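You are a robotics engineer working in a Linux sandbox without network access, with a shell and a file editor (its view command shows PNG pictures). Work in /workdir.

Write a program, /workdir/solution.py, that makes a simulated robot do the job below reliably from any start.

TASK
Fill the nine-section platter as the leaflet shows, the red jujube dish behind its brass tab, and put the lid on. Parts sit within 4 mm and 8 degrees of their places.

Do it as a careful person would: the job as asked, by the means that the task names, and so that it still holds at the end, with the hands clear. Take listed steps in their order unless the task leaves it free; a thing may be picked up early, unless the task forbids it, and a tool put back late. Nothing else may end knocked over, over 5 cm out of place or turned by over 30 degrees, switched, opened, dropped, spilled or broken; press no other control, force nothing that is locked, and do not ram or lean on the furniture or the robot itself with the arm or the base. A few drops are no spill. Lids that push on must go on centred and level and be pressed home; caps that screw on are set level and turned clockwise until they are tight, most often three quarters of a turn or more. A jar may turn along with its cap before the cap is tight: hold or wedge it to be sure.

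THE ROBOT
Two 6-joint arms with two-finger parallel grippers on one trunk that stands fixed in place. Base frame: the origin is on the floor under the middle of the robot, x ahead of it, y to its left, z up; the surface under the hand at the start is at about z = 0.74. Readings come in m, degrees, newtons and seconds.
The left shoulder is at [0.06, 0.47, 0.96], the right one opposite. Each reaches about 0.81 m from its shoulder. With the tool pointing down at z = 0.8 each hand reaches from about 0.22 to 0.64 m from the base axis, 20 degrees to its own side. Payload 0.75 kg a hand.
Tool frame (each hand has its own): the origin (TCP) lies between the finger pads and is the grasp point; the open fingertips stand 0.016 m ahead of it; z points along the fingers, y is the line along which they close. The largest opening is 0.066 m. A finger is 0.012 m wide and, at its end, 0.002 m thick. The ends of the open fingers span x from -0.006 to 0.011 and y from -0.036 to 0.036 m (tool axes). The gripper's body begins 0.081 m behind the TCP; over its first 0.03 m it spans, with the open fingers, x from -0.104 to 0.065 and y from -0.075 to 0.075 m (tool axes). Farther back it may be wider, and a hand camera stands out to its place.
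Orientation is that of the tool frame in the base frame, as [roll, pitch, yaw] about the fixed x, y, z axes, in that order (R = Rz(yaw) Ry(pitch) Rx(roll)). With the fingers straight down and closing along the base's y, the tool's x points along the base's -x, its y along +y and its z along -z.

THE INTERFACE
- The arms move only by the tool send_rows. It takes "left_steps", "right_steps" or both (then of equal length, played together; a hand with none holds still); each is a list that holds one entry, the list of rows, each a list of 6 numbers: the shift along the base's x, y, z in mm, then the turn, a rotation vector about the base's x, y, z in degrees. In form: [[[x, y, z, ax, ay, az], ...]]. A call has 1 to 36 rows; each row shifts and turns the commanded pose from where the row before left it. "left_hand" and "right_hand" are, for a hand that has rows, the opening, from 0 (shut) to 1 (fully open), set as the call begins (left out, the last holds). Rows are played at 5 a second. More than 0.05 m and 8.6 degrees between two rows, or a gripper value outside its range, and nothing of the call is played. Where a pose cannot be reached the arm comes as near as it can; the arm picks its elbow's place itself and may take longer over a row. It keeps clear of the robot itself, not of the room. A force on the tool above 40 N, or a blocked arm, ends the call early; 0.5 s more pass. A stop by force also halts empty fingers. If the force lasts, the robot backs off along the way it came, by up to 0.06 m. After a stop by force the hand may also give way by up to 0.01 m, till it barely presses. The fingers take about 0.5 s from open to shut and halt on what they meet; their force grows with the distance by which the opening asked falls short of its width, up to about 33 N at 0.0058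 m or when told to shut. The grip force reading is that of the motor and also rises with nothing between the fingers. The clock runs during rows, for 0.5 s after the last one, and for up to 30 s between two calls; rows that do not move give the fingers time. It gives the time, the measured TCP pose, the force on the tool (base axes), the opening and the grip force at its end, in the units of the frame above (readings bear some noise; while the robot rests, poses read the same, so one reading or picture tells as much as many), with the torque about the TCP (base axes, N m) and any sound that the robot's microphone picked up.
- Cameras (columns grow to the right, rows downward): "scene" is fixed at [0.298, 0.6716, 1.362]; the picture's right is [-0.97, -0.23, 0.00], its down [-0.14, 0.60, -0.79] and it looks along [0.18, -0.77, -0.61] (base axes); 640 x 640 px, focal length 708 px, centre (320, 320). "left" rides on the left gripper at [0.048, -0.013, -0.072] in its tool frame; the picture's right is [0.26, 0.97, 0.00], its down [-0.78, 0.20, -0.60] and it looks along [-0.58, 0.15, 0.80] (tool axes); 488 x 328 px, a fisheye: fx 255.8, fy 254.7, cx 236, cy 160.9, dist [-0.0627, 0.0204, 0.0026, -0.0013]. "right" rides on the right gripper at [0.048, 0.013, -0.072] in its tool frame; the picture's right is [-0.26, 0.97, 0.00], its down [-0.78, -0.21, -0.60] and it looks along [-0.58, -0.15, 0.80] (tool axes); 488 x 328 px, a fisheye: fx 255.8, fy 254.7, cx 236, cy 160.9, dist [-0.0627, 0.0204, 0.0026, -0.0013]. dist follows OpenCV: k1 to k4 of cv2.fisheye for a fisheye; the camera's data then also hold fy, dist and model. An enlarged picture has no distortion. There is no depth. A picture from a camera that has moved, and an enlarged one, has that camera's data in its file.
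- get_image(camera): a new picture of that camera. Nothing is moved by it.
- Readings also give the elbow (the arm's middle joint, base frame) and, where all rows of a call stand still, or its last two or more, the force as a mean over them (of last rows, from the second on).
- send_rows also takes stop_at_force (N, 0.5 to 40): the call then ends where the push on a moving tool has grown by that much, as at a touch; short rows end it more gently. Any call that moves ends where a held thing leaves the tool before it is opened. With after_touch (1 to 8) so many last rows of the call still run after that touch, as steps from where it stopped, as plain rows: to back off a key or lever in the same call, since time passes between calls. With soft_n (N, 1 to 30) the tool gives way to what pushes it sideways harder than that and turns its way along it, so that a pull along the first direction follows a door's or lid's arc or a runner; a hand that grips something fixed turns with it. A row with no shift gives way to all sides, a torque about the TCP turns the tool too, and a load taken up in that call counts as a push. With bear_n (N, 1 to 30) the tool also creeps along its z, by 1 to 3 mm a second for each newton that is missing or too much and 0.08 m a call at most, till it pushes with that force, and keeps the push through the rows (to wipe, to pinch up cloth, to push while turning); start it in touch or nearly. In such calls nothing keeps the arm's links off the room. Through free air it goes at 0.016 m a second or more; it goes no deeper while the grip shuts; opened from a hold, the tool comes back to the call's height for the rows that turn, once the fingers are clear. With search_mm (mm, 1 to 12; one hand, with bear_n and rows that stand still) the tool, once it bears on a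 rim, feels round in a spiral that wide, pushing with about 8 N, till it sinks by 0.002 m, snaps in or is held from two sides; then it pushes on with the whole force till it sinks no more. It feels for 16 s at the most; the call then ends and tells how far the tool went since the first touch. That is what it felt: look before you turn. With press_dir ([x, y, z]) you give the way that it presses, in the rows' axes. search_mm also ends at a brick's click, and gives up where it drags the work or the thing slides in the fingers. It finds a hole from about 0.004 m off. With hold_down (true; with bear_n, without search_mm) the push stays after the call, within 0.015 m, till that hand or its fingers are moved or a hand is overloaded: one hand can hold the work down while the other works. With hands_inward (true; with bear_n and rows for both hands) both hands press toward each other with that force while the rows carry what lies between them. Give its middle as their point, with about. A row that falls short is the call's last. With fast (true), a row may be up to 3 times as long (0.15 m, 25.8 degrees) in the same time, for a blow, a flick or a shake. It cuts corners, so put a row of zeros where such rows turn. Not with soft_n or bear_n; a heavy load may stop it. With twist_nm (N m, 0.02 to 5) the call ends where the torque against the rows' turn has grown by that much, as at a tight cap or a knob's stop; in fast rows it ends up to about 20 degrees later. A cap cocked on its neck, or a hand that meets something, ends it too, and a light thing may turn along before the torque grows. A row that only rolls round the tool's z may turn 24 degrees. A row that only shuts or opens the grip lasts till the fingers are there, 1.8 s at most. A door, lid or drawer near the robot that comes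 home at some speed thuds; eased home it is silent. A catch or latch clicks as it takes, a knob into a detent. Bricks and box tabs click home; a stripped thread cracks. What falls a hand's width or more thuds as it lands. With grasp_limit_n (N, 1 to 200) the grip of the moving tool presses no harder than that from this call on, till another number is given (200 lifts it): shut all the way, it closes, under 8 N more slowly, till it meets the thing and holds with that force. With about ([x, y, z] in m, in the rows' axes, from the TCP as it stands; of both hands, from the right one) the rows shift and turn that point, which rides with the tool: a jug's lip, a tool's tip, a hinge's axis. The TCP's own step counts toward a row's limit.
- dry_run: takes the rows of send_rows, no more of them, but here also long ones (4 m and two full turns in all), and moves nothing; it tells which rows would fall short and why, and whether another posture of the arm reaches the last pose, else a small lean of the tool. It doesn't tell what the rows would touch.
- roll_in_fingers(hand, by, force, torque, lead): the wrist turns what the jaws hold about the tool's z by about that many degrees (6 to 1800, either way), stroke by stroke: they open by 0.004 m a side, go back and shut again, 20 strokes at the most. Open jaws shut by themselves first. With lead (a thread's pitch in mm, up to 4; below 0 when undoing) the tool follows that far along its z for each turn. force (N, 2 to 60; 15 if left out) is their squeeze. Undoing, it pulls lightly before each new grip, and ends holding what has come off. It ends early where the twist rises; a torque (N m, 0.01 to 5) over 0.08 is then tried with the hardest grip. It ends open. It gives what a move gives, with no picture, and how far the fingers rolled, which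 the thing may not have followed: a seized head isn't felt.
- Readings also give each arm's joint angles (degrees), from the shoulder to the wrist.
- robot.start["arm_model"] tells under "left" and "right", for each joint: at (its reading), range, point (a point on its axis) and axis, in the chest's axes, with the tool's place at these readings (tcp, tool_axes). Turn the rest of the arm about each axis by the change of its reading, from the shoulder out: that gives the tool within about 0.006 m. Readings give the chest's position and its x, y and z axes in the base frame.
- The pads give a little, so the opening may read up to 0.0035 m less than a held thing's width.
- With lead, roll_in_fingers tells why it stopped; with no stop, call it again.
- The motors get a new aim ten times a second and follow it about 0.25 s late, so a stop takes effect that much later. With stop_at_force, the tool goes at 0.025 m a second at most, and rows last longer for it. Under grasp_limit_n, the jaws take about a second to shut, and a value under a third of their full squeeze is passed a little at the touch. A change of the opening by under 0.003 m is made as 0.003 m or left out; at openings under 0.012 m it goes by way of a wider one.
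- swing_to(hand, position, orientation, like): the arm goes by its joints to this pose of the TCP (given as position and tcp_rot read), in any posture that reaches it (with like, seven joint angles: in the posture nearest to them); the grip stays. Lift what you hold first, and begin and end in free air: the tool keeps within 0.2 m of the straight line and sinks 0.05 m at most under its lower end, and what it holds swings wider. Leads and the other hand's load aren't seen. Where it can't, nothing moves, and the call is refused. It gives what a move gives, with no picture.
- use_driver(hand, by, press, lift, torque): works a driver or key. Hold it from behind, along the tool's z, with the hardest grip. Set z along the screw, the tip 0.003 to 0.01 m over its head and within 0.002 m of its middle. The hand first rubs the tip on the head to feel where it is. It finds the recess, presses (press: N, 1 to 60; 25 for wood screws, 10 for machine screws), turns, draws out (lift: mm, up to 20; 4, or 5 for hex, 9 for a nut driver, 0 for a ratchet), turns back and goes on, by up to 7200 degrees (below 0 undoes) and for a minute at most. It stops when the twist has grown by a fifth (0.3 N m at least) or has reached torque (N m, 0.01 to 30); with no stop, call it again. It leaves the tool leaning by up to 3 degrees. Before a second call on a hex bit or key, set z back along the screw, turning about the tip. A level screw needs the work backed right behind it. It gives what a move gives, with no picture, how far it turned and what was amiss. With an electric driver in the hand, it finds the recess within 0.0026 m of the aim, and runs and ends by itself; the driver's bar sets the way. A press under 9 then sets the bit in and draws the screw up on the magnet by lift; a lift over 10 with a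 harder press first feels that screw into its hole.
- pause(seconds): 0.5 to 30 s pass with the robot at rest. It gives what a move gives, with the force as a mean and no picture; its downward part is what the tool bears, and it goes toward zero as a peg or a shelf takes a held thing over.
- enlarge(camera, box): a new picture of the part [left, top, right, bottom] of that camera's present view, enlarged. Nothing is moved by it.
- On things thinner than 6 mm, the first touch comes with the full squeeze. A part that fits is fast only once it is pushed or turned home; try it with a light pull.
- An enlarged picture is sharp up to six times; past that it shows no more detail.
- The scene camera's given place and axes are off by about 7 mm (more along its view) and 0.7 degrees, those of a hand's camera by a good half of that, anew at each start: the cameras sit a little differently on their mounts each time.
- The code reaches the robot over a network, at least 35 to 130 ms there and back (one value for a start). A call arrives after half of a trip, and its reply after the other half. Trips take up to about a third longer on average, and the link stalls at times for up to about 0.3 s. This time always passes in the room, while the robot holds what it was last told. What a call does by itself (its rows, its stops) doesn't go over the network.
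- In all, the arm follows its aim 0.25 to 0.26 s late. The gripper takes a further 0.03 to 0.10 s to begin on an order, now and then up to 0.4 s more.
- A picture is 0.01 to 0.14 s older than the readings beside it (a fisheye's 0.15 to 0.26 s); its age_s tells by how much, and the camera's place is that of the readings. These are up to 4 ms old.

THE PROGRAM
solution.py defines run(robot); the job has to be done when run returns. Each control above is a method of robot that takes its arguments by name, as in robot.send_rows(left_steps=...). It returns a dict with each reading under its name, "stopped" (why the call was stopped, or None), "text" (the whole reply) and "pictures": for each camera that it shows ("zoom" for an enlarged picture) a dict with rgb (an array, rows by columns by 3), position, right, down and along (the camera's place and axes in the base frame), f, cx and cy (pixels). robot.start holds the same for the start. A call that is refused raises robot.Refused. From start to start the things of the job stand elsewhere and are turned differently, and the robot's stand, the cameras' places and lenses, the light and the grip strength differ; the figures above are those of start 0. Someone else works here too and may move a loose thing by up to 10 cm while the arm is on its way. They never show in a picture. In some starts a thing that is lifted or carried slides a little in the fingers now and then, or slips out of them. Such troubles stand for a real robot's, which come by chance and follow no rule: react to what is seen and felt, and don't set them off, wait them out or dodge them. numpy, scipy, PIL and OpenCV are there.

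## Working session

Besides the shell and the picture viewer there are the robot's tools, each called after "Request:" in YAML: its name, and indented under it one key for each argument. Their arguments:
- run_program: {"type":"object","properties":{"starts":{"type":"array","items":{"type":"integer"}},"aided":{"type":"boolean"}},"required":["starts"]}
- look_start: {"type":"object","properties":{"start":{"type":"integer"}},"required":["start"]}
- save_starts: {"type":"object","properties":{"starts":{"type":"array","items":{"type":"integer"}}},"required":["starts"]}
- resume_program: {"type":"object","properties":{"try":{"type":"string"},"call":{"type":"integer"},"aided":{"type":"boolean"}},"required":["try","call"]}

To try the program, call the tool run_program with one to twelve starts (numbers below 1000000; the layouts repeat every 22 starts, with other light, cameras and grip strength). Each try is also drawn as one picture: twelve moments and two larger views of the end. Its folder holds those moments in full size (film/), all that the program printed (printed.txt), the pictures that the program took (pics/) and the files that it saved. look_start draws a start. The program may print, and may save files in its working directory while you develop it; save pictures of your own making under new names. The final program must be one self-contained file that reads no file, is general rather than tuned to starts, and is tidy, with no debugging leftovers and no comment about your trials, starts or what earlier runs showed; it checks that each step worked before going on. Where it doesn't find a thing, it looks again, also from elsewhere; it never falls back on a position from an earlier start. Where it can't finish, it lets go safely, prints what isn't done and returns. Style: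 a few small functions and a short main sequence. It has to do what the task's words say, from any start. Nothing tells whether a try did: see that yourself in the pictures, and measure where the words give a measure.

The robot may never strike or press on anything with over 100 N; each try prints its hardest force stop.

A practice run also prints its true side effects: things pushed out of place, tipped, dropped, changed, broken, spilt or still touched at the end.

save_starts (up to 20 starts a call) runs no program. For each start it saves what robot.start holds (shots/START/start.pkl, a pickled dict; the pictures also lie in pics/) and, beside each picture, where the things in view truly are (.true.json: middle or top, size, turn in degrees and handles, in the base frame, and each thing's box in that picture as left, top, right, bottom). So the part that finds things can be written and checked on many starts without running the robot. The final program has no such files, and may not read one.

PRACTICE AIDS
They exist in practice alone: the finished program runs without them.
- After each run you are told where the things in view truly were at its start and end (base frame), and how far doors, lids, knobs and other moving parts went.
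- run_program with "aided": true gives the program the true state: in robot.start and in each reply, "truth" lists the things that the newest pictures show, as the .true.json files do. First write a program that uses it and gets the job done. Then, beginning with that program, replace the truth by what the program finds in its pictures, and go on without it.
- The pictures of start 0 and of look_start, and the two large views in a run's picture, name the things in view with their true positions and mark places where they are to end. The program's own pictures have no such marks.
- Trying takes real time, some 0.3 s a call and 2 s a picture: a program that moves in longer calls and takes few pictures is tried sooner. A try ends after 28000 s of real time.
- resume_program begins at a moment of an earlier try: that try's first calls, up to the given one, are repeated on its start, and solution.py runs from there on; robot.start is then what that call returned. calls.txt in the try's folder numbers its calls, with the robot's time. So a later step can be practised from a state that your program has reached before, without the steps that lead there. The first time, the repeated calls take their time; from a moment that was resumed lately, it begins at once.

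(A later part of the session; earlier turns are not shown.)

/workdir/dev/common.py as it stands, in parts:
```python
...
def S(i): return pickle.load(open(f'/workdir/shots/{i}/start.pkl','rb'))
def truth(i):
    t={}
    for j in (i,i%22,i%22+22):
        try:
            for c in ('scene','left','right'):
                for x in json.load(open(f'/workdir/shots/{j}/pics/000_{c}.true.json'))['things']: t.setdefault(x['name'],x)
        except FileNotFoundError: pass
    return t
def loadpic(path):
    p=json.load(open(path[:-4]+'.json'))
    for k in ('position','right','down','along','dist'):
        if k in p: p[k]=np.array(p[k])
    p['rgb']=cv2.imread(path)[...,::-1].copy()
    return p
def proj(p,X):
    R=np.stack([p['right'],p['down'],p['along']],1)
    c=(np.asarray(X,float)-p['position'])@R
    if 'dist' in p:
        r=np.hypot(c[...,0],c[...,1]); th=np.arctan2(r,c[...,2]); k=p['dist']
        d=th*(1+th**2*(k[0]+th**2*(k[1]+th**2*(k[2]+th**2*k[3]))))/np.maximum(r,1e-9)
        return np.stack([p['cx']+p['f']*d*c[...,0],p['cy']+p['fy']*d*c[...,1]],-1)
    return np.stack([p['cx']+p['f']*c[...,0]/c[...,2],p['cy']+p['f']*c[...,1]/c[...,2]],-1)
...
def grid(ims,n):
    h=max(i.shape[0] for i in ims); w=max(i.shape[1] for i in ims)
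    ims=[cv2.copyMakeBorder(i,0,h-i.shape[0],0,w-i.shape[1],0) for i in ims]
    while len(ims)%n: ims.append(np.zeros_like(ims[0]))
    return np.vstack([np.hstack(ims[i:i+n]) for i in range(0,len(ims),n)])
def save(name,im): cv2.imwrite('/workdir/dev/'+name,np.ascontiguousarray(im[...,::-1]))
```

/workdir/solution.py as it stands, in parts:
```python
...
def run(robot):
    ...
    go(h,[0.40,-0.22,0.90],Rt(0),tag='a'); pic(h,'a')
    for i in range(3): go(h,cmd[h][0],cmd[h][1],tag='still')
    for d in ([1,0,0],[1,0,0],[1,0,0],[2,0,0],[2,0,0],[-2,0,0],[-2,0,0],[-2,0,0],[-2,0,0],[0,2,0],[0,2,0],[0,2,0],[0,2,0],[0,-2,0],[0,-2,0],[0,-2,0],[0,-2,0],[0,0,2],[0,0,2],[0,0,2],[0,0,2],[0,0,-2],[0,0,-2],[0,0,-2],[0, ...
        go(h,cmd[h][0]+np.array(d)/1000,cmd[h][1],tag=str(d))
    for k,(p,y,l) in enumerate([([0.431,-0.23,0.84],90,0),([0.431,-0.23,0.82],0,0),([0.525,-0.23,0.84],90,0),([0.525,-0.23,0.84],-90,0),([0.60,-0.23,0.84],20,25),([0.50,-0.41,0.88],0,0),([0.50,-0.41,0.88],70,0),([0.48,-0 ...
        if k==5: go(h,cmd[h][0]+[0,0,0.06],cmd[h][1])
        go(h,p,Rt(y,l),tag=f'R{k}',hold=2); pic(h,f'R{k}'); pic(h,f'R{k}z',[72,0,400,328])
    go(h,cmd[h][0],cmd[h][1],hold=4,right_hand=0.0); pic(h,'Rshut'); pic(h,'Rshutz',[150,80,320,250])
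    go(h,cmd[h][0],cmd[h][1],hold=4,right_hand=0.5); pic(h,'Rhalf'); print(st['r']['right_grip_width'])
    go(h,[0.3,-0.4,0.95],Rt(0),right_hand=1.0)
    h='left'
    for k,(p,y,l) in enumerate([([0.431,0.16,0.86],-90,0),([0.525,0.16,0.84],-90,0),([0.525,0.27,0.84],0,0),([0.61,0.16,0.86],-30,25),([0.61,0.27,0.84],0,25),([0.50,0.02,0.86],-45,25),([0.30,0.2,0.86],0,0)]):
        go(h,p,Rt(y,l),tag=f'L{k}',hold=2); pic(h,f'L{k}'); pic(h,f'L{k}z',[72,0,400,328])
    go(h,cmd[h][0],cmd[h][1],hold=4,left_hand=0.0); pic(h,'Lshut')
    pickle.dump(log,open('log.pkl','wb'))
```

View /workdir/dev/a.png

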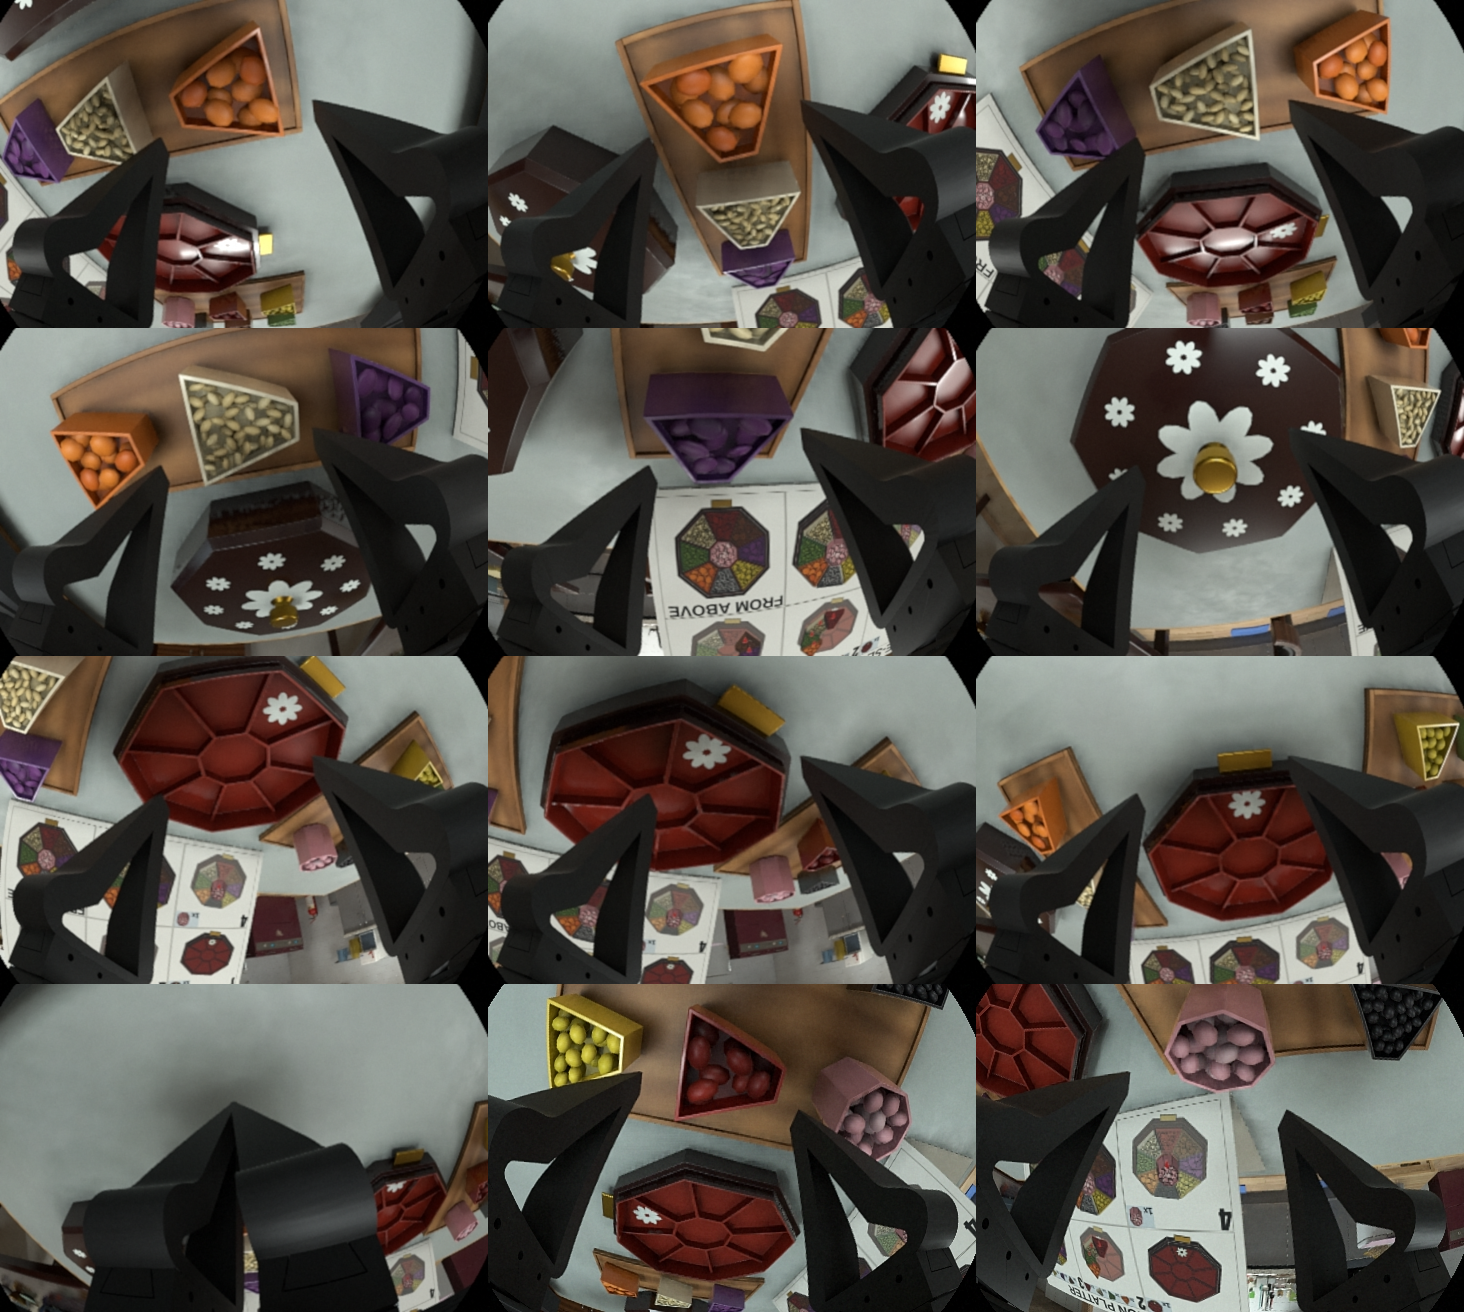

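```bash
cd /workdir/dev; cat > kin.py <<'E'
import numpy as np
from scipy.spatial.transform import Rotation as Rot
def rot(v): return Rot.from_rotvec(v).as_matrix()
def rotvec(R): return Rot.from_matrix(R).as_rotvec()
def pose(R=np.eye(3),p=(0,0,0)):
    T=np.eye(4); T[:3,:3]=R; T[:3,3]=p; return T
J=[0,1,3,4,5,6]
class Kin:
    def __init__(s,start,side):
        m=start['arm_model'][side]; c=np.array(start['chest position'])
        s.q0=np.radians(m['at'])[J]; s.pt=np.array(m['point'])[J]+c
        s.ax=np.array(m['axis'])[J]; s.ax/=np.linalg.norm(s.ax,axis=1)[:,None]
        s.T0=pose(Rot.from_matrix(np.array(m['tool_axes']).T).as_matrix(),m['tcp']+c)
    def fk(s,q):
        T=np.eye(4); ax=[];pt=[]
        for a,p,d in zip(s.ax,s.pt,q-s.q0):
            ax.append(T[:3,:3]@a); pt.append(T[:3,:3]@p+T[:3,3])
            R=rot(a*d); T=T@pose(R,p-R@p)
        T=T@s.T0; ax=np.array(ax)
        return T,np.vstack([np.cross(ax,T[:3,3]-np.array(pt)).T,ax.T])
    def ik(s,T,q):
        for i in range(30):
            F,Jm=s.fk(q); e=np.r_[T[:3,3]-F[:3,3],rotvec(T[:3,:3]@F[:3,:3].T)]
            q=q+np.linalg.solve(Jm.T@Jm+1e-7*np.eye(6),Jm.T@e)
            if np.abs(e).max()<1e-7: break
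        return q
E
cat > t2.py <<'E'
from common import *; from kin import *
import re
np.set_printoptions(precision=2,suppress=True,linewidth=170)
s=S(1); K={h:Kin(s,h) for h in('left','right')}
log=pickle.load(open('../runs/004_start1/log.pkl','rb'))
for t,h,p,r,tr in log[:40:4]:
    q=np.radians(r[h+'_joint angles'])[J]; T,_=K[h].fk(q)
    print(t,(T[:3,3]-r[h+'_position'])*1000, np.degrees(rotvec(T[:3,:3]@Rot.from_euler('xyz',r[h+'_tcp_rot'],degrees=True).as_matrix().T)))
prev={}
for l in open('../runs/004_start1/printed.txt'):
    m=re.match(r'(.*) (left|right) t .* err \[(.*?)\] \[(.*?)\] F .* q (\[.*?\])',l)
    if not m: continue
    h=m[2]; q=np.radians(eval(m[5]))[J]; T,_=K[h].fk(q)
    T[:3,3]-=np.array(m[3].split(),float)/1000; T[:3,:3]=rot(-np.radians(np.array(m[4].split(),float)))@T[:3,:3]
    qc=K[h].ik(T,q)
    print(f'{m[1]:11s}',np.degrees(qc-q),np.round(np.degrees(q-prev.get(h,q)),1)); prev[h]=q
E
python3 t2.py
```

```text
a [-0.12  0.04 -0.25] [ 0.05 -0.03  0.01]
R1z [ 0.09 -0.12  0.17] [-0.01 -0.   -0.01]
R3z [0.19 0.11 0.08] [ 0.04 -0.08 -0.02]
R5z [-0.05 -0.15 -0.18] [-0.04  0.01 -0.01]
R7z [-0.22  0.21 -0.5 ] [-0.03  0.01 -0.  ]
R9z [-0.21 -0.47  0.02] [-0.06  0.08  0.01]
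Rshutz [-0.05 -0.31 -0.39] [-0.05 -0.    0.01]
L1 [-0.08 -0.37  0.44] [-0.   -0.02 -0.04]
L3 [ 0.19 -0.2   0.24] [ 0.03 -0.01 -0.09]
L5 [ 0.18 -0.1  -0.52] [ 0.03  0.04 -0.04]
a           [-0.07  1.36 -1.11 -0.05  0.53  0.05] [0. 0. 0. 0. 0. 0.]
still       [ 0.01  1.3  -1.23 -0.12  0.63  0.16] [-0.1  0.1  0.   0.   0.  -0.1]
still       [ 0.01  1.28 -1.24 -0.12  0.66  0.16] [0. 0. 0. 0. 0. 0.]
still       [ 0.02  1.29 -1.27 -0.12  0.68  0.17] [0.  0.  0.  0.1 0.  0. ]
[1, 0, 0]   [ 0.02  1.2  -1.32 -0.16  0.6   0.19] [-0.1  0.2  0.   0.   0.1 -0.1]
[1, 0, 0]   [ 0.05  1.12 -1.38 -0.1   0.82  0.19] [-0.1  0.2 -0.3  0.   0.  -0.1]
[1, 0, 0]   [-0.06  1.25 -1.43 -0.1   0.74  0.08] [ 0.   0.1 -0.2  0.   0.1  0. ]
[2, 0, 0]   [-0.04  1.11 -1.13 -0.1   0.58  0.1 ] [-0.2  0.3 -0.6  0.   0.3 -0.2]
[2, 0, 0]   [-0.04  1.09 -1.38 -0.17  0.77  0.13] [-0.1  0.4 -0.3  0.   0.  -0.1]
[-2, 0, 0]  [ 0.12  0.81 -0.94 -0.16  0.61  0.29] [0. 0. 0. 0. 0. 0.]
[-2, 0, 0]  [ 0.25  0.54 -0.55 -0.16  0.48  0.42] [0. 0. 0. 0. 0. 0.]
[-2, 0, 0]  [ 0.32  0.24 -0.39 -0.09  0.21  0.46] [0.1 0.  0.4 0.  0.  0. ]
[-2, 0, 0]  [ 0.22 -0.05 -0.33 -0.1   0.07  0.46] [0.2 0.  0.4 0.  0.  0.2]
[0, 2, 0]   [ 0.36  0.12 -0.61 -0.11  0.19  0.61] [0.1 0.  0.  0.  0.  0.1]
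[0, 2, 0]   [ 0.27  0.34 -0.94 -0.11  0.29  0.52] [0.3 0.  0.  0.  0.  0.3]
[0, 2, 0]   [ 0.28  0.61 -1.27 -0.13  0.5   0.43] [ 0.3  0.  -0.1  0.   0.   0.3]
[0, 2, 0]   [ 0.31  0.75 -1.2  -0.18  0.56  0.48] [ 0.2  0.  -0.3  0.   0.   0.3]
[0, -2, 0]  [ 0.08  0.52 -0.81 -0.18  0.41  0.25] [ 0.   0.  -0.1  0.   0.   0. ]
[0, -2, 0]  [ 0.11  0.36 -0.56 -0.18  0.32  0.18] [-0.2  0.   0.   0.   0.  -0.2]
[0, -2, 0]  [-0.04  0.17 -0.28 -0.18  0.23  0.14] [-0.1  0.   0.1  0.   0.  -0.1]
[0, -2, 0]  [-0.06 -0.05 -0.23 -0.2   0.05  0.13] [-0.2  0.   0.3  0.   0.  -0.2]
[0, 0, 2]   [-0.04 -0.21 -0.43 -0.2   0.4   0.14] [ 0.   0.   0.   0.   0.  -0.1]
[0, 0, 2]   [ 0.07 -0.35 -0.6  -0.15  0.43  0.24] [-0.2  0.   0.   0.   0.3 -0.1]
[0, 0, 2]   [ 0.09 -0.48 -0.8  -0.19  0.54  0.27] [0.  0.  0.  0.  0.3 0. ]
[0, 0, 2]   [ 0.11 -0.64 -0.91 -0.21  0.45  0.29] [ 0.  -0.1 -0.1  0.   0.4  0. ]
[0, 0, -2]  [ 0.11 -0.49 -0.66 -0.21  0.05  0.29] [0. 0. 0. 0. 0. 0.]
[0, 0, -2]  [ 0.14 -0.27 -0.55 -0.25  0.    0.35] [ 0.   0.   0.   0.  -0.3  0. ]
[0, 0, -2]  [ 0.09 -0.12 -0.39 -0.15 -0.01  0.26] [ 0.   0.   0.1  0.  -0.3  0. ]
[0, 0, -2]  [ 0.1   0.08 -0.33 -0.17 -0.13  0.27] [ 0.   0.   0.   0.  -0.2  0. ]
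[0, 0, -2]  [ 0.08  0.26 -0.35 -0.13 -0.08  0.23] [ 0.   0.   0.2  0.  -0.4  0. ]
[0, 0, -2]  [ 0.1   0.41 -0.38 -0.15 -0.05  0.16] [ 0.   0.   0.3  0.  -0.4  0. ]
R0          [ 0.33  0.55 -0.34 -1.07 -1.64  0.89] [ -3.7   8.3  -1.9   0.8  -5.1 -94.1]
R1          [ 0.28  1.47 -1.28 -0.08  0.45  0.23] [ 0.   1.2  1.8 -0.9 -5.  90.6]
R2          [ 0.4   0.18  0.15 -1.15 -1.35  0.59] [ -5.7  13.7 -28.6   1.   16.5 -95.9]
R3          [-0.2   0.08 -0.81  0.94 -0.18 -0.64] [  0.6   0.    1.2  -2.   -1.4 181.2]
R4          [ 0.23 -1.27 -1.18 -1.13  0.54  1.13] [  -3.1   -0.3    7.4   -0.9  -30.8 -112.6]
            [ 0.3  -1.58 -1.81 -1.08  1.07  1.  ] [-0.1 -4.3 -3.4  0.2  8.  -0.4]
R5          [ 0.07 -1.12 -0.16 -0.63  0.04  0.36] [-16.6 -11.9  18.3   2.2  17.5   2.5]
R6          [ 0.47 -0.97  0.2  -1.12 -1.62  0.65] [ -0.4  -0.2  -0.4   0.5   1.7 -70.3]
R7          [ 0.48  1.04 -1.56 -1.39 -0.06  1.18] [ 34.    9.5 -13.3   1.8 -17.9  57.6]
R8          [ 0.48  1.05 -0.85 -1.51  0.    1.4 ] [ 6.5  4.3  1.9 -3.2 -7.1  8.3]
R9          [ 0.08  0.97 -1.56  0.26  0.92 -0.08] [  3.1   4.4 -18.2   0.1  33.8  48. ]
R10         [-0.06 -0.87 -0.1   0.27 -0.17 -0.32] [ -2.5 -29.5  52.3   0.  -21.4  -2.5]
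            [ 0.05 -0.81 -0.15  0.1  -0.18  0.09] [-0.1 -0.1  0.1  0.1  0.  -0.3]
            [ 0.03 -0.74 -0.21  0.01 -0.11 -0.17] [ 0.  -0.1  0.   0.2  0.   0.3]
            [ 0.52 -0.16  0.19 -0.37 -0.14  0.46] [-32.6 -29.2  13.7   0.3  14.5 -32.8]
L0          [ 0.49  0.86  0.65 -1.54 -2.16  1.08] [0. 0. 0. 0. 0. 0.]
L1          [ 0.23  0.39  0.39 -1.55 -2.17  0.45] [ -5.9  17.9 -28.    0.   10.8  -5.6]
L2          [ 0.12 -1.02 -0.9  -0.91  0.2   1.  ] [-10.4 -10.3  23.3  -0.5 -12.7  79. ]
L3          [ 0.63  1.52 -2.09 -1.78 -0.26  1.67] [  5.6   6.1 -15.2   1.1 -16.7 -24.8]
L4          [ 0.19 -0.96 -1.47 -1.62  0.7   1.51] [ -5.7  -4.3  16.4 -15.   -8.5  33.2]
L5          [ 0.52  1.12 -1.6  -1.58  0.41  1.4 ] [ 22.2   4.3 -16.   14.1   7.4 -31.2]
L6          [ 0.06  0.1  -0.63 -0.3   0.05  0.74] [  3.1 -32.8  53.6  -0.9   4.5  48.2]
            [ 0.03  0.28 -0.88 -0.22  0.04 -0.04] [ 0.  -0.2  0.2  0.   0.1  0.7]
```

```bash
cd /workdir/dev; python3 - <<'E'
from common import *
log=pickle.load(open('../runs/004_start1/log.pkl','rb'))
d={t:p for t,h,p,r,tr in log}
up=lambda k:cv2.resize(d[k]['rgb'],None,fx=1.4,fy=1.4,interpolation=cv2.INTER_CUBIC)
g=lambda im:(255*(im/255.)**0.6).astype(np.uint8)
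save('a.png',grid([g(d[k]['rgb']) for k in ('R10z','Rshutz','L6z','R3z','R7z','L1z')],3))
for k in ('R10z','Rshutz'): print({a:b for a,b in d[k].items() if a!='rgb'})
E
```

```text
{'position': array([ 0.2505, -0.1875,  0.9259]), 'right': array([ 0.257 ,  0.9662, -0.0191]), 'down': array([ 0.782 , -0.1964,  0.5916]), 'along': array([ 0.5678, -0.167 , -0.806 ]), 'f': 247.1, 'cx': 243.8, 'cy': 236.7, 'age_s': 0.156}
{'position': array([ 0.2504, -0.1878,  0.9261]), 'right': array([ 0.2546,  0.9669, -0.0176]), 'down': array([ 0.7831, -0.1954,  0.5904]), 'along': array([ 0.5674, -0.1641, -0.8069]), 'f': 664.7, 'cx': 247.0, 'cy': 230.9, 'age_s': 0.156}
```

View /workdir/dev/a.png

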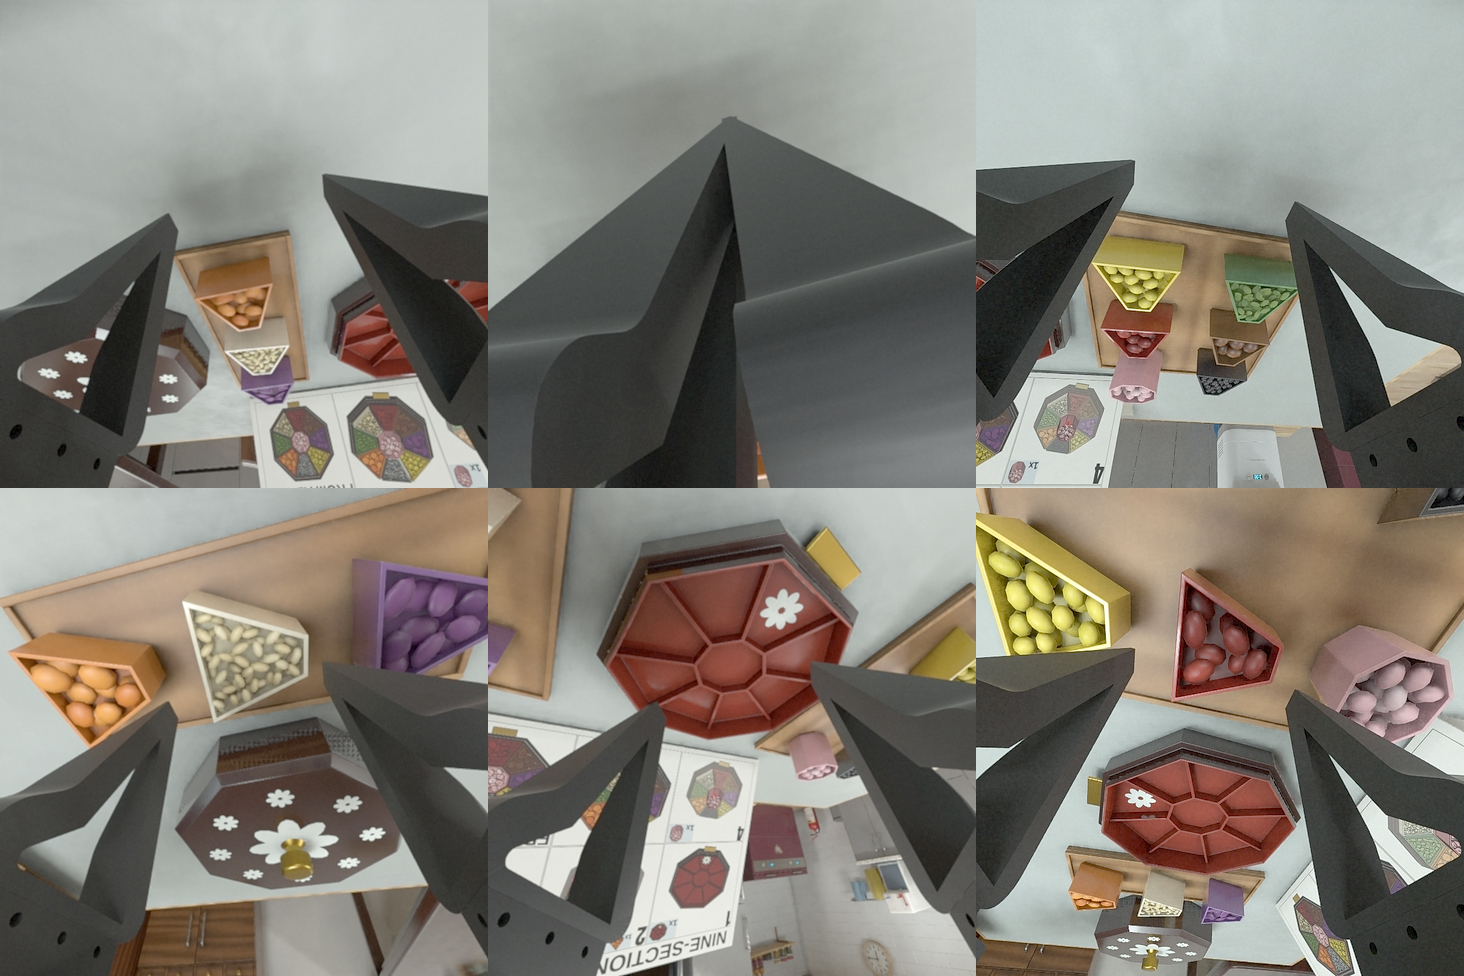

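```bash
cd /workdir/dev; cat > eng.py <<'E'
import numpy as np, cv2
from scipy.spatial import ConvexHull
from kin import *
def apply(T,X): return X@T[:3,:3].T+T[:3,3]
def flat(x,y,z,yaw): return pose(rot([0,0,yaw]),(x,y,z))
def nudge(T,d): return pose(rot(d[3:])@T[:3,:3],T[:3,3]+d[:3])
def ring(poly,z): return np.c_[poly,np.full(len(poly),z)]
def ngon(a,n=8):
    t=(np.arange(n)+.5)*2*np.pi/n
    return a/np.cos(np.pi/n)*np.c_[np.cos(t),np.sin(t)]
def loop(v): return list(zip(v,np.roll(v,-1,0)))
def hull(*v): return np.unique(ConvexHull(np.vstack(v)).equations.round(7),axis=0)
def prism(poly,z0,z1): return hull(ring(poly,z0),ring(poly,z1))
T8=np.tan(np.pi/8); C8=np.cos(np.pi/8)
def wedge(g,inset=0):
    a=g['wd']/2-inset; w=g['ww']-inset/C8
    return np.array([[a,-(w+a*T8)],[a,w+a*T8],[-a,w-a*T8],[-a,-(w-a*T8)]])
G=dict(wd=59,ww=23.8,wt=2,wh=40,wc=4,ra=29,rt=2,rh=56,A=104,sh=22,lo=98,li=95,lh=34,fl=8,rb=16,ro=33,ri=30,rw=1.5,tw=20,t1=120,tz=14,tz0=10,
       La=104,Lb=99,Lh=50,Lt=55,kr=12,kz=79,lc=1.0)
def shapes(G):
    g={k:v/1000 for k,v in G.items()}; S={}
    for n,o,i,h in (('wedge',wedge(g),wedge(g,g['wt']),g['wh']),('rice',ngon(g['ra']),ngon(g['ra']-g['rt']),g['rh'])):
        S[n]=(loop(ring(o,h))+loop(ring(i,h))+loop(ring(o,g['wc']))+list(zip(ring(o,g['wc']),ring(o,h))),[prism(o,g['wc'],h)])
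    e=loop(ring(ngon(g['A']),0))+loop(ring(ngon(g['A']),g['sh']))+loop(ring(ngon(g['lo']),g['lh']))+loop(ring(ngon(g['li']),g['lh']))+loop(ring(ngon(g['ri']),g['rb']))+loop(ring(ngon(g['ro']),g['rb']))
    e+=list(zip(ring(ngon(g['A']),0),ring(ngon(g['A']),g['sh'])))+loop(ring(ngon(g['li']),g['fl']))+loop(ring(ngon(g['ri']),g['fl']))+loop(ring(ngon(g['ro']),g['fl']))
    s=[]
    for k in range(8):
        seg=lambda a,b:np.vstack([ngon(a)[[k-1,k]],ngon(b)[[k-1,k]]])
        u=ngon(1)[k]*C8; v=np.array([-u[1],u[0]])*g['rw']; a,b=ngon(g['ro'])[k],ngon(g['li'])[k]
        rib=np.array([a+v,b+v,b-v,a-v])
        s+=[prism(seg(g['li'],g['lo']),0,g['lh']),prism(seg(g['li'],g['A']),0,g['sh']),prism(seg(g['ri'],g['ro']),0,g['rb']),prism(rib,0,g['rb'])]
        e+=loop(ring(rib,g['rb']))[::2]+loop(ring(rib,g['fl']))[::2]
    tab=np.array([[g['A'],-g['tw']],[g['t1'],-g['tw']],[g['t1'],g['tw']],[g['A'],g['tw']]])
    S['platter']=(e+loop(ring(tab,g['tz'])),s+[prism(tab,g['tz0'],g['tz']),prism(ngon(g['li']),0,g['fl'])])
    o=ngon(g['La'])
    S['lid']=(loop(ring(o,0))+loop(ring(o,g['Lh']))+loop(ring(ngon(g['Lb']),g['Lt']))+list(zip(ring(o,0),ring(o,g['Lh'])))+loop(ring(ngon(g['kr'],16),g['kz']-g['lc'])),
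        [hull(ring(o,0),ring(o,g['Lh']),ring(ngon(g['Lb']),g['Lt'])),prism(ngon(g['kr'],16),g['kz']-.012,g['kz']-g['lc'])])
    return {k:(np.array(e),s) for k,(e,s) in S.items()}
def kind(n): return 'platter' if 'eight' in n else 'lid' if 'lid' in n else 'rice' if 'rice' in n else None if 'tray' in n else 'wedge'
def true_poses(things):
    out={}
    for t in things:
        k=kind(t['name'])
        if not k: continue
        T=flat(*t['centre'][:2],t['foot_top_z'][0],np.radians(t['yaw']-90))
        if k=='platter': T=T@pose(p=(-0.008,0,0))
        out[t['name']]=T
    return out
class View:
    def __init__(s,p):
        s.rgb=p['rgb']; s.f=p['f']; s.c=np.array([p['cx'],p['cy']])-0.5
        s.T=pose(Rot.from_matrix(np.c_[p['right'],p['down'],p['along']]).as_matrix(),p['position'])
        s.img=cv2.GaussianBlur(np.log(s.rgb.astype(np.float32)+12),(0,0),0.6); s.mask=np.ones(s.rgb.shape[:2],np.uint8)
    def px(s,X):
        c=(X-s.T[:3,3])@s.T[:3,:3]
        return s.c+s.f*c[...,:2]/np.maximum(c[...,2:],1e-3)
    def at(s,img,uv):
        uv=uv.astype(np.float32); 
        return cv2.remap(img,uv.reshape(len(uv),-1,2),None,cv2.INTER_LINEAR,borderMode=cv2.BORDER_REPLICATE).reshape(uv.shape[:-1]+img.shape[2:])
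def hidden(X,eye,bodies):
    out=np.zeros(len(X),bool)
    for T,solids in bodies:
        Ti=np.linalg.inv(T); a=apply(Ti,X); d=apply(Ti,eye)-a
        for P in solids:
            num=-(a@P[:,:3].T+P[:,3]+0.0003); den=d@P[:,:3].T+1e-12; t=num/den
            out|=np.where(den<0,t,0).max(1).clip(0)<np.where(den>0,t,1).min(1).clip(None,1)
    return out
def pieces(v,T,edges,bodies,L=10):
    E=apply(T,edges); n=np.clip(np.linalg.norm(np.diff(v.px(E),axis=1)[:,0],axis=1)/L,1,25).astype(int)
    i=np.repeat(np.arange(len(E)),n); t=np.concatenate([(np.arange(k)+.5)/k for k in n])
    d=(E[i,1]-E[i,0]); X=E[i,0]+t[:,None]*d; d=d/n[i,None]
    uv=v.px(X); ok=(uv>4).all(1)&(uv<v.rgb.shape[0]-5).all(1)&((X-v.T[:3,3])@v.T[:3,2]>0.02)
    ok[ok]=v.mask[uv[ok,1].astype(int),uv[ok,0].astype(int)]>0
    ok[ok]=~hidden(X[ok],v.T[:3,3],bodies)
    return X[ok],d[ok],i[ok],t[ok]
def profiles(v,X,d,s):
    uv=v.px(X); tg=v.px(X+d/2)-v.px(X-d/2); n=np.c_[-tg[:,1],tg[:,0]]; n/=np.linalg.norm(n,axis=1)[:,None]+1e-9
    pts=uv[:,None,None]+n[:,None,None]*s[None,:,None,None]+tg[:,None,None]*np.linspace(-.4,.4,5)[None,None,:,None]
    pr=v.at(v.img,pts).mean(2); r=np.linalg.norm(np.gradient(pr,s,axis=1),axis=2)
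    return uv,n,r*(v.at(v.mask,pts[:,:,2])>0)
def jac(v,X,n,origin):
    c=(X-v.T[:3,3])@v.T[:3,:3]
    g=(np.c_[n,-(n*c[:,:2]).sum(1)/c[:,2]]*(v.f/c[:,2:]))@v.T[:3,:3].T
    return np.c_[g,np.cross(X-origin,g)]
def match(r,s,at,sig):
    w=np.exp(-.5*((s-at[:,None])/sig)**2)*r; tot=w.sum(1)+1e-9
    m=(w*s).sum(1)/tot; conf=tot/(tot+0.5)
    return m,conf
def peaks(r):
    top=np.zeros_like(r); k=(r[:,1:-1]>=r[:,:-2])&(r[:,1:-1]>r[:,2:]); a=r[:,1:-1]
    top[:,1:-1]=k*a**2/(a**2+0.05**2)*np.sqrt(a/(a+0.15))*3
    return top
def refine(v,poses,SH,kinds,cam_sig,obj_sig,sigs=(6,4,2.5,1.5,1)):
    names=list(poses); N=6+6*len(names); prior=1/np.concatenate([cam_sig]+[obj_sig]*len(names))**2; total=np.zeros(N)
    for sig in sigs:
        bodies=[(poses[n],SH[kinds[n]][1]) for n in names]; s=np.arange(-3*sig-2,3*sig+2.01,0.5 if sig>2 else 0.25)
        Js,Rs,info=[],[],[]
        for j,nm in enumerate(names):
            X,d,ei,t=pieces(v,poses[nm],SH[kinds[nm]][0],bodies)
            if not len(X): continue
            uv,n,r=profiles(v,X,d,s); Jm=np.zeros((len(X),N)); Jm[:,:6]=-jac(v,X,n,v.T[:3,3]); Jm[:,6+6*j:12+6*j]=jac(v,X,n,poses[nm][:3,3])
            Js.append(Jm); Rs.append(peaks(r)); info.append((nm,X,uv,n,ei,t))
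        Jm=np.vstack(Js); r=np.vstack(Rs); x=np.zeros(N)
        for it in range(8):
            m,w=match(r,s,Jm@x,sig); w=w/sig**2/2
            x=np.linalg.solve(Jm.T@(w[:,None]*Jm)+np.diag(prior),Jm.T@(w*m)-prior*total)
        total+=x; v.T=nudge(v.T,x[:6])
        for j,nm in enumerate(names): poses[nm]=nudge(poses[nm],x[6+6*j:12+6*j])
    return total,info,m-Jm@x,w*2*sig**2
def overlay(v,poses,SH,kinds,scale=2):
    im=cv2.resize((255*(v.rgb/255.)**0.7).astype(np.uint8),None,fx=scale,fy=scale,interpolation=cv2.INTER_CUBIC)
    bodies=[(poses[n],SH[kinds[n]][1]) for n in poses]
    for nm in poses:
        X,d,_,_=pieces(v,poses[nm],SH[kinds[nm]][0],bodies,8)
        for a,b in zip(v.px(X-d*.2),v.px(X+d*.2)):
            cv2.line(im,tuple((((a+.5)*scale-.5)*16).astype(int)),tuple((((b+.5)*scale-.5)*16).astype(int)),(0,255,255),1,cv2.LINE_AA,4)
    return im
E
cat > t3.py <<'E'
from common import *; from eng import *
np.set_printoptions(precision=1,suppress=True,linewidth=170)
SH=shapes(G); ims=[]
for k in (6,7,8,9):
    v=View(loadpic(f'/workdir/runs/003_start1/pics/00{k}_zoom.png')); P=true_poses(truth(1).values()); kinds={n:kind(n) for n in P}
    tot,*_=refine(v,P,SH,kinds,np.r_[[.007]*3,[.012]*3],np.r_[.0005,.0005,.0002,.001,.001,.01],sigs=(25,18,12,8,6,4,3))
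    print(tot[:3]*1000,np.degrees(tot[3:6]))
    ims.append(overlay(v,P,SH,kinds,1.25))
save('a.png',grid(ims,2))
E
python3 t3.py
```

```text
[-10.6  -3.5   6.9] [ 0.2 -0.5  0. ]
[-8.7  4.7  9.6] [-0.3 -0.6  0.2]
[-12.3 -10.8   4. ] [ 0.8 -0.8  0.3]
[-8.1 -3.9  2.4] [ 0.4 -0.5  0.1]
```

View /workdir/dev/a.png

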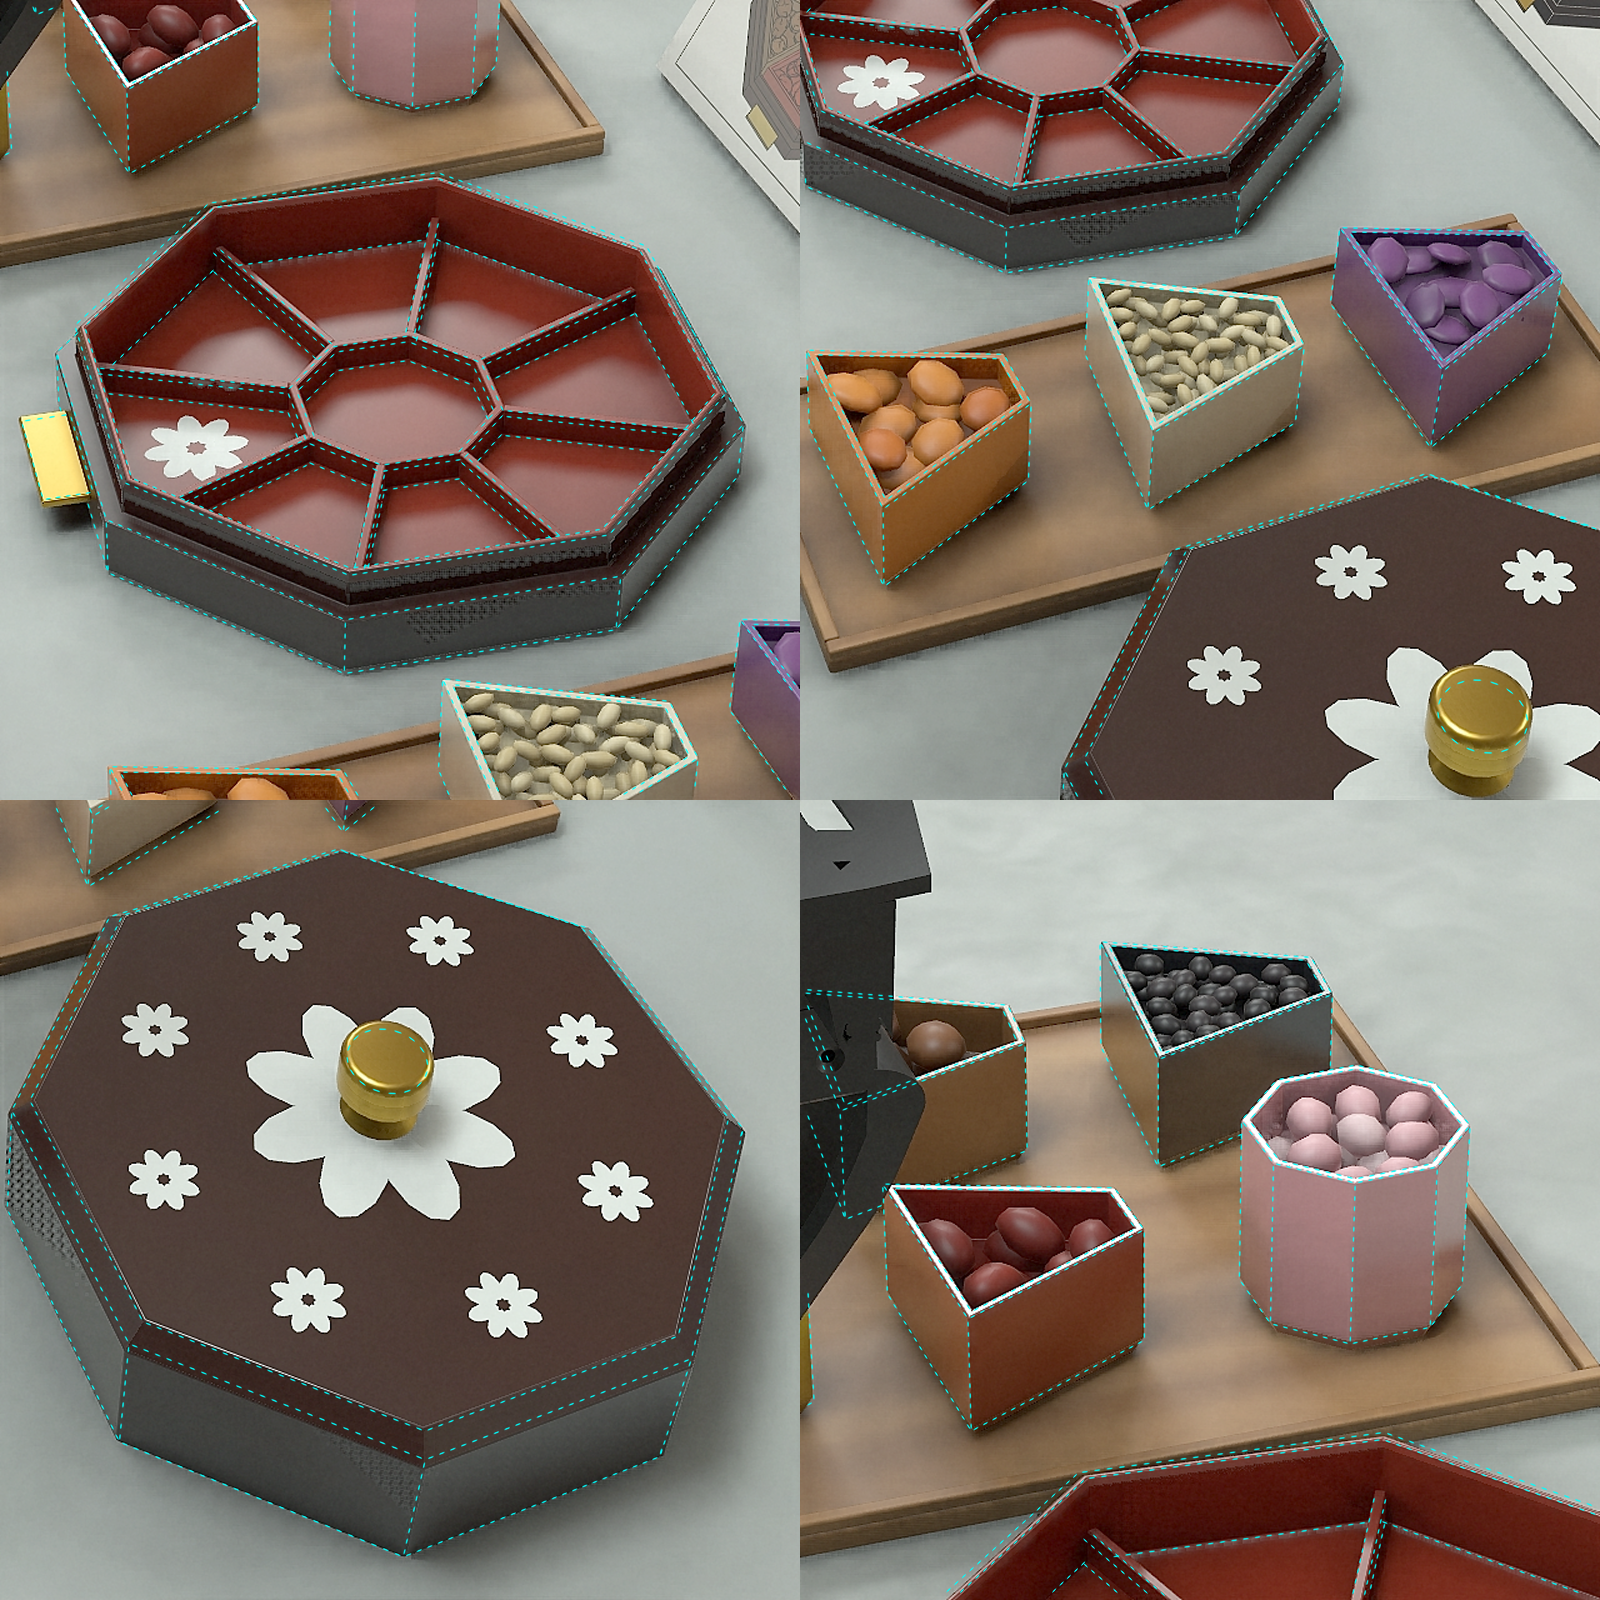

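```bash
cd /workdir/dev; python3 - <<'E'
from common import *
L=lambda k:loadpic(f'/workdir/runs/003_start1/pics/00{k}_zoom.png')['rgb']
def c(k,x,y,w=130): return cv2.resize((255*(L(k)[y:y+w,x:x+w]/255.)**0.6).astype(np.uint8),(520,520),interpolation=cv2.INTER_CUBIC)
save('a.png',grid([c(6,5,310),c(6,480,260),c(6,220,420),c(7,480,510),c(9,400,350),c(9,60,390)],3))
E
```

```text
(no output)
```

View /workdir/dev/a.png

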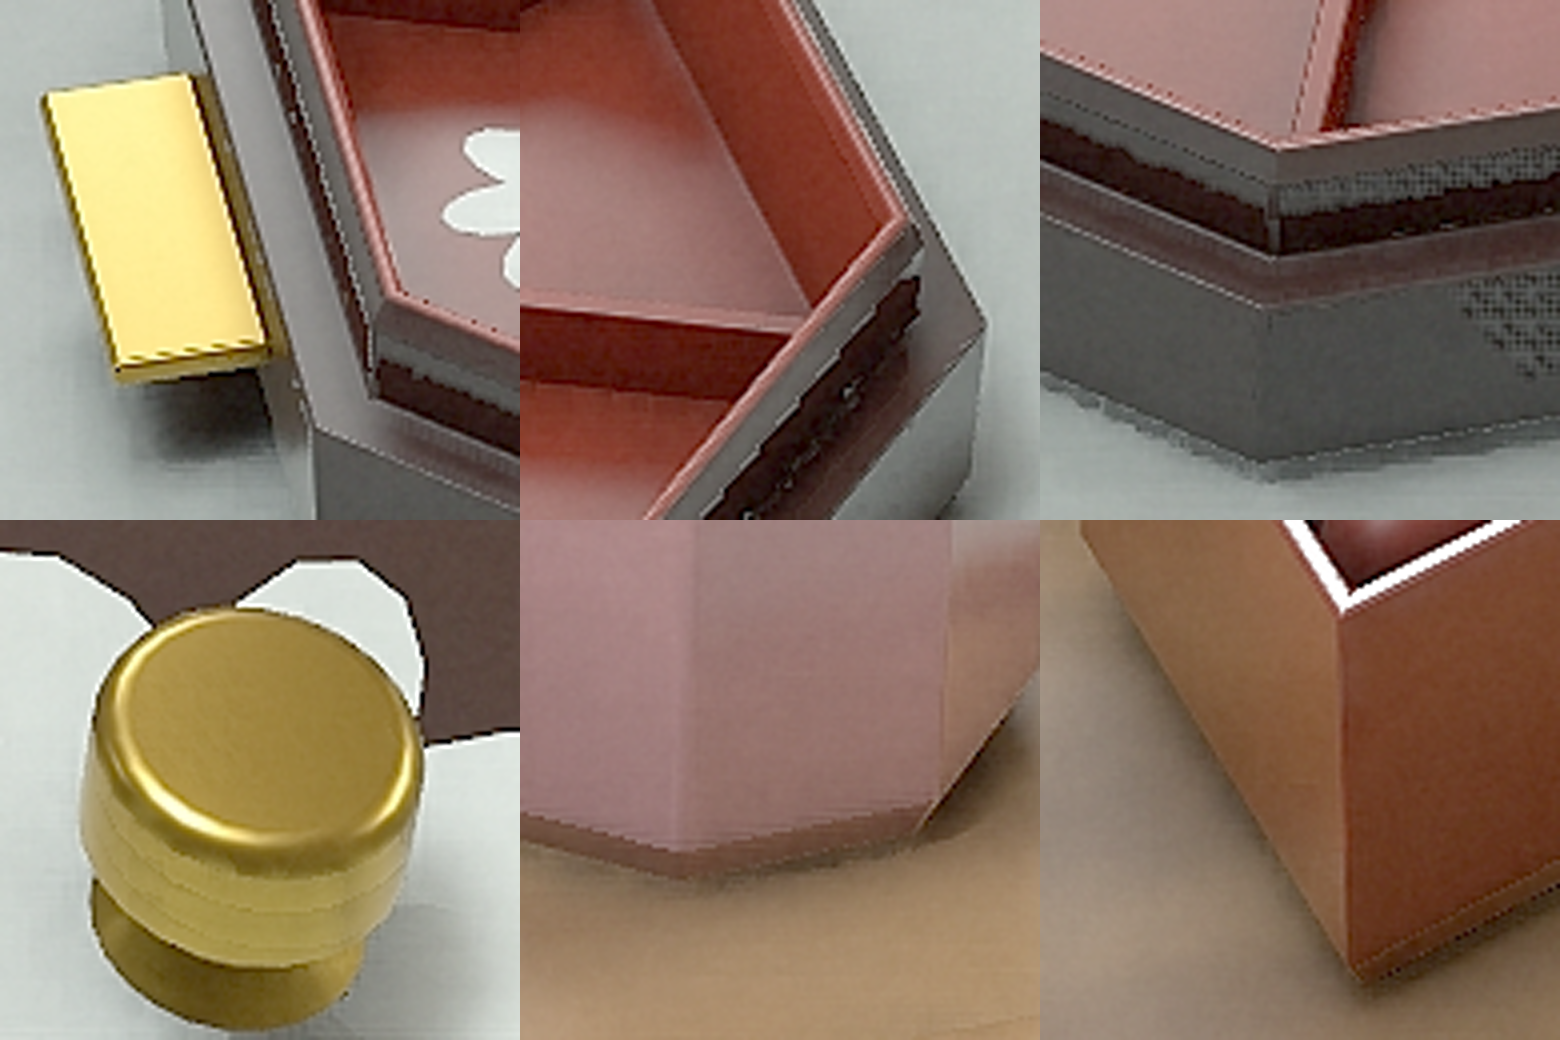

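```bash
cd /workdir/dev; cat >> common.py <<'E'
def undist(p,f=247.1,c=243.5,n=488):
    """fisheye picture -> pinhole picture like an enlarged one"""
    if 'dist' not in p: return p
    u,v=np.meshgrid(np.arange(n),np.arange(n)); d=np.stack([(u-c)/f,(v-c)/f,np.ones_like(u,float)],-1)
    R=np.stack([p['right'],p['down'],p['along']],1)
    uv=(proj(p,p['position']+d@R.T)-0.5).astype(np.float32)
    q={k:p[k] for k in('position','right','down','along')}; q.update(f=f,cx=c+.5,cy=c+.5,rgb=cv2.remap(p['rgb'],uv[...,0],uv[...,1],cv2.INTER_CUBIC))
    return q
def toolpose(r,h):
    from scipy.spatial.transform import Rotation as Rot
    T=np.eye(4); T[:3,:3]=Rot.from_euler('xyz',r[h+'_tcp_rot'],degrees=True).as_matrix(); T[:3,3]=r[h+'_position']; return T
E
cat > t4.py <<'E'
from common import *; from eng import *
np.set_printoptions(precision=4,suppress=True,linewidth=170)
log=pickle.load(open('../runs/004_start1/log.pkl','rb'))
d={t:(h,p,r) for t,h,p,r,tr in log}
F=np.array([[6,0,16],[-6,0,16],[6,2,16],[-6,2,16],[17,17,-30],[17,0,-30],[19,30,-42],[-17,0,-50],[-17,0,-70],[17,36,-60],[-17,36,-70]])/1000
ims=[]
for k in ('R10z','Rhalf','Rshut','L6z','L6','Lshut'):
    h,p,r=d[k]; v=View(undist(p)); T=toolpose(r,h); w=r[h+'_grip_width']
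    print(k,w,(np.linalg.inv(T)@v.T)[:3].T.ravel())
    im=(255*(v.rgb/255.)**0.6).astype(np.uint8)
    for sg in(1,-1):
        uv=v.px(apply(T,(F+[0,w/2,0])*[1,sg,1]))
        cv2.polylines(im,[cv2.convexHull(uv.astype(np.int32))],True,(0,255,255))
        for i,a in enumerate(uv.astype(int)):
            if i>3: cv2.putText(im,str(i),tuple(a),0,.4,(255,255,0))
    ims.append(im)
save('a.png',grid(ims,3))
E
python3 t4.py
```

```text
R10z 0.0659 [-0.2555  0.9668 -0.0005 -0.7761 -0.2054 -0.5962 -0.5765 -0.152   0.8028  0.0487  0.0136 -0.0715]
Rhalf 0.033 [-0.2568  0.9665 -0.0003 -0.776  -0.2064 -0.596  -0.5761 -0.1528  0.803   0.0489  0.0132 -0.0716]
Rshut 0.0 [-0.2565  0.9666 -0.0007 -0.7755 -0.2062 -0.5968 -0.5769 -0.1525  0.8024  0.0488  0.0139 -0.0714]
L6z 0.0659 [ 0.2566  0.9665 -0.0004 -0.7759  0.2058 -0.5964 -0.5764  0.1534  0.8027  0.0482 -0.0133 -0.0733]
L6 0.0659 [ 0.2566  0.9665 -0.0004 -0.7758  0.2058 -0.5964 -0.5764  0.1534  0.8027  0.0482 -0.0133 -0.0733]
Lshut 0.0 [ 0.2559  0.9667 -0.0009 -0.7764  0.205  -0.5959 -0.5759  0.1532  0.803   0.0482 -0.0133 -0.0736]
```

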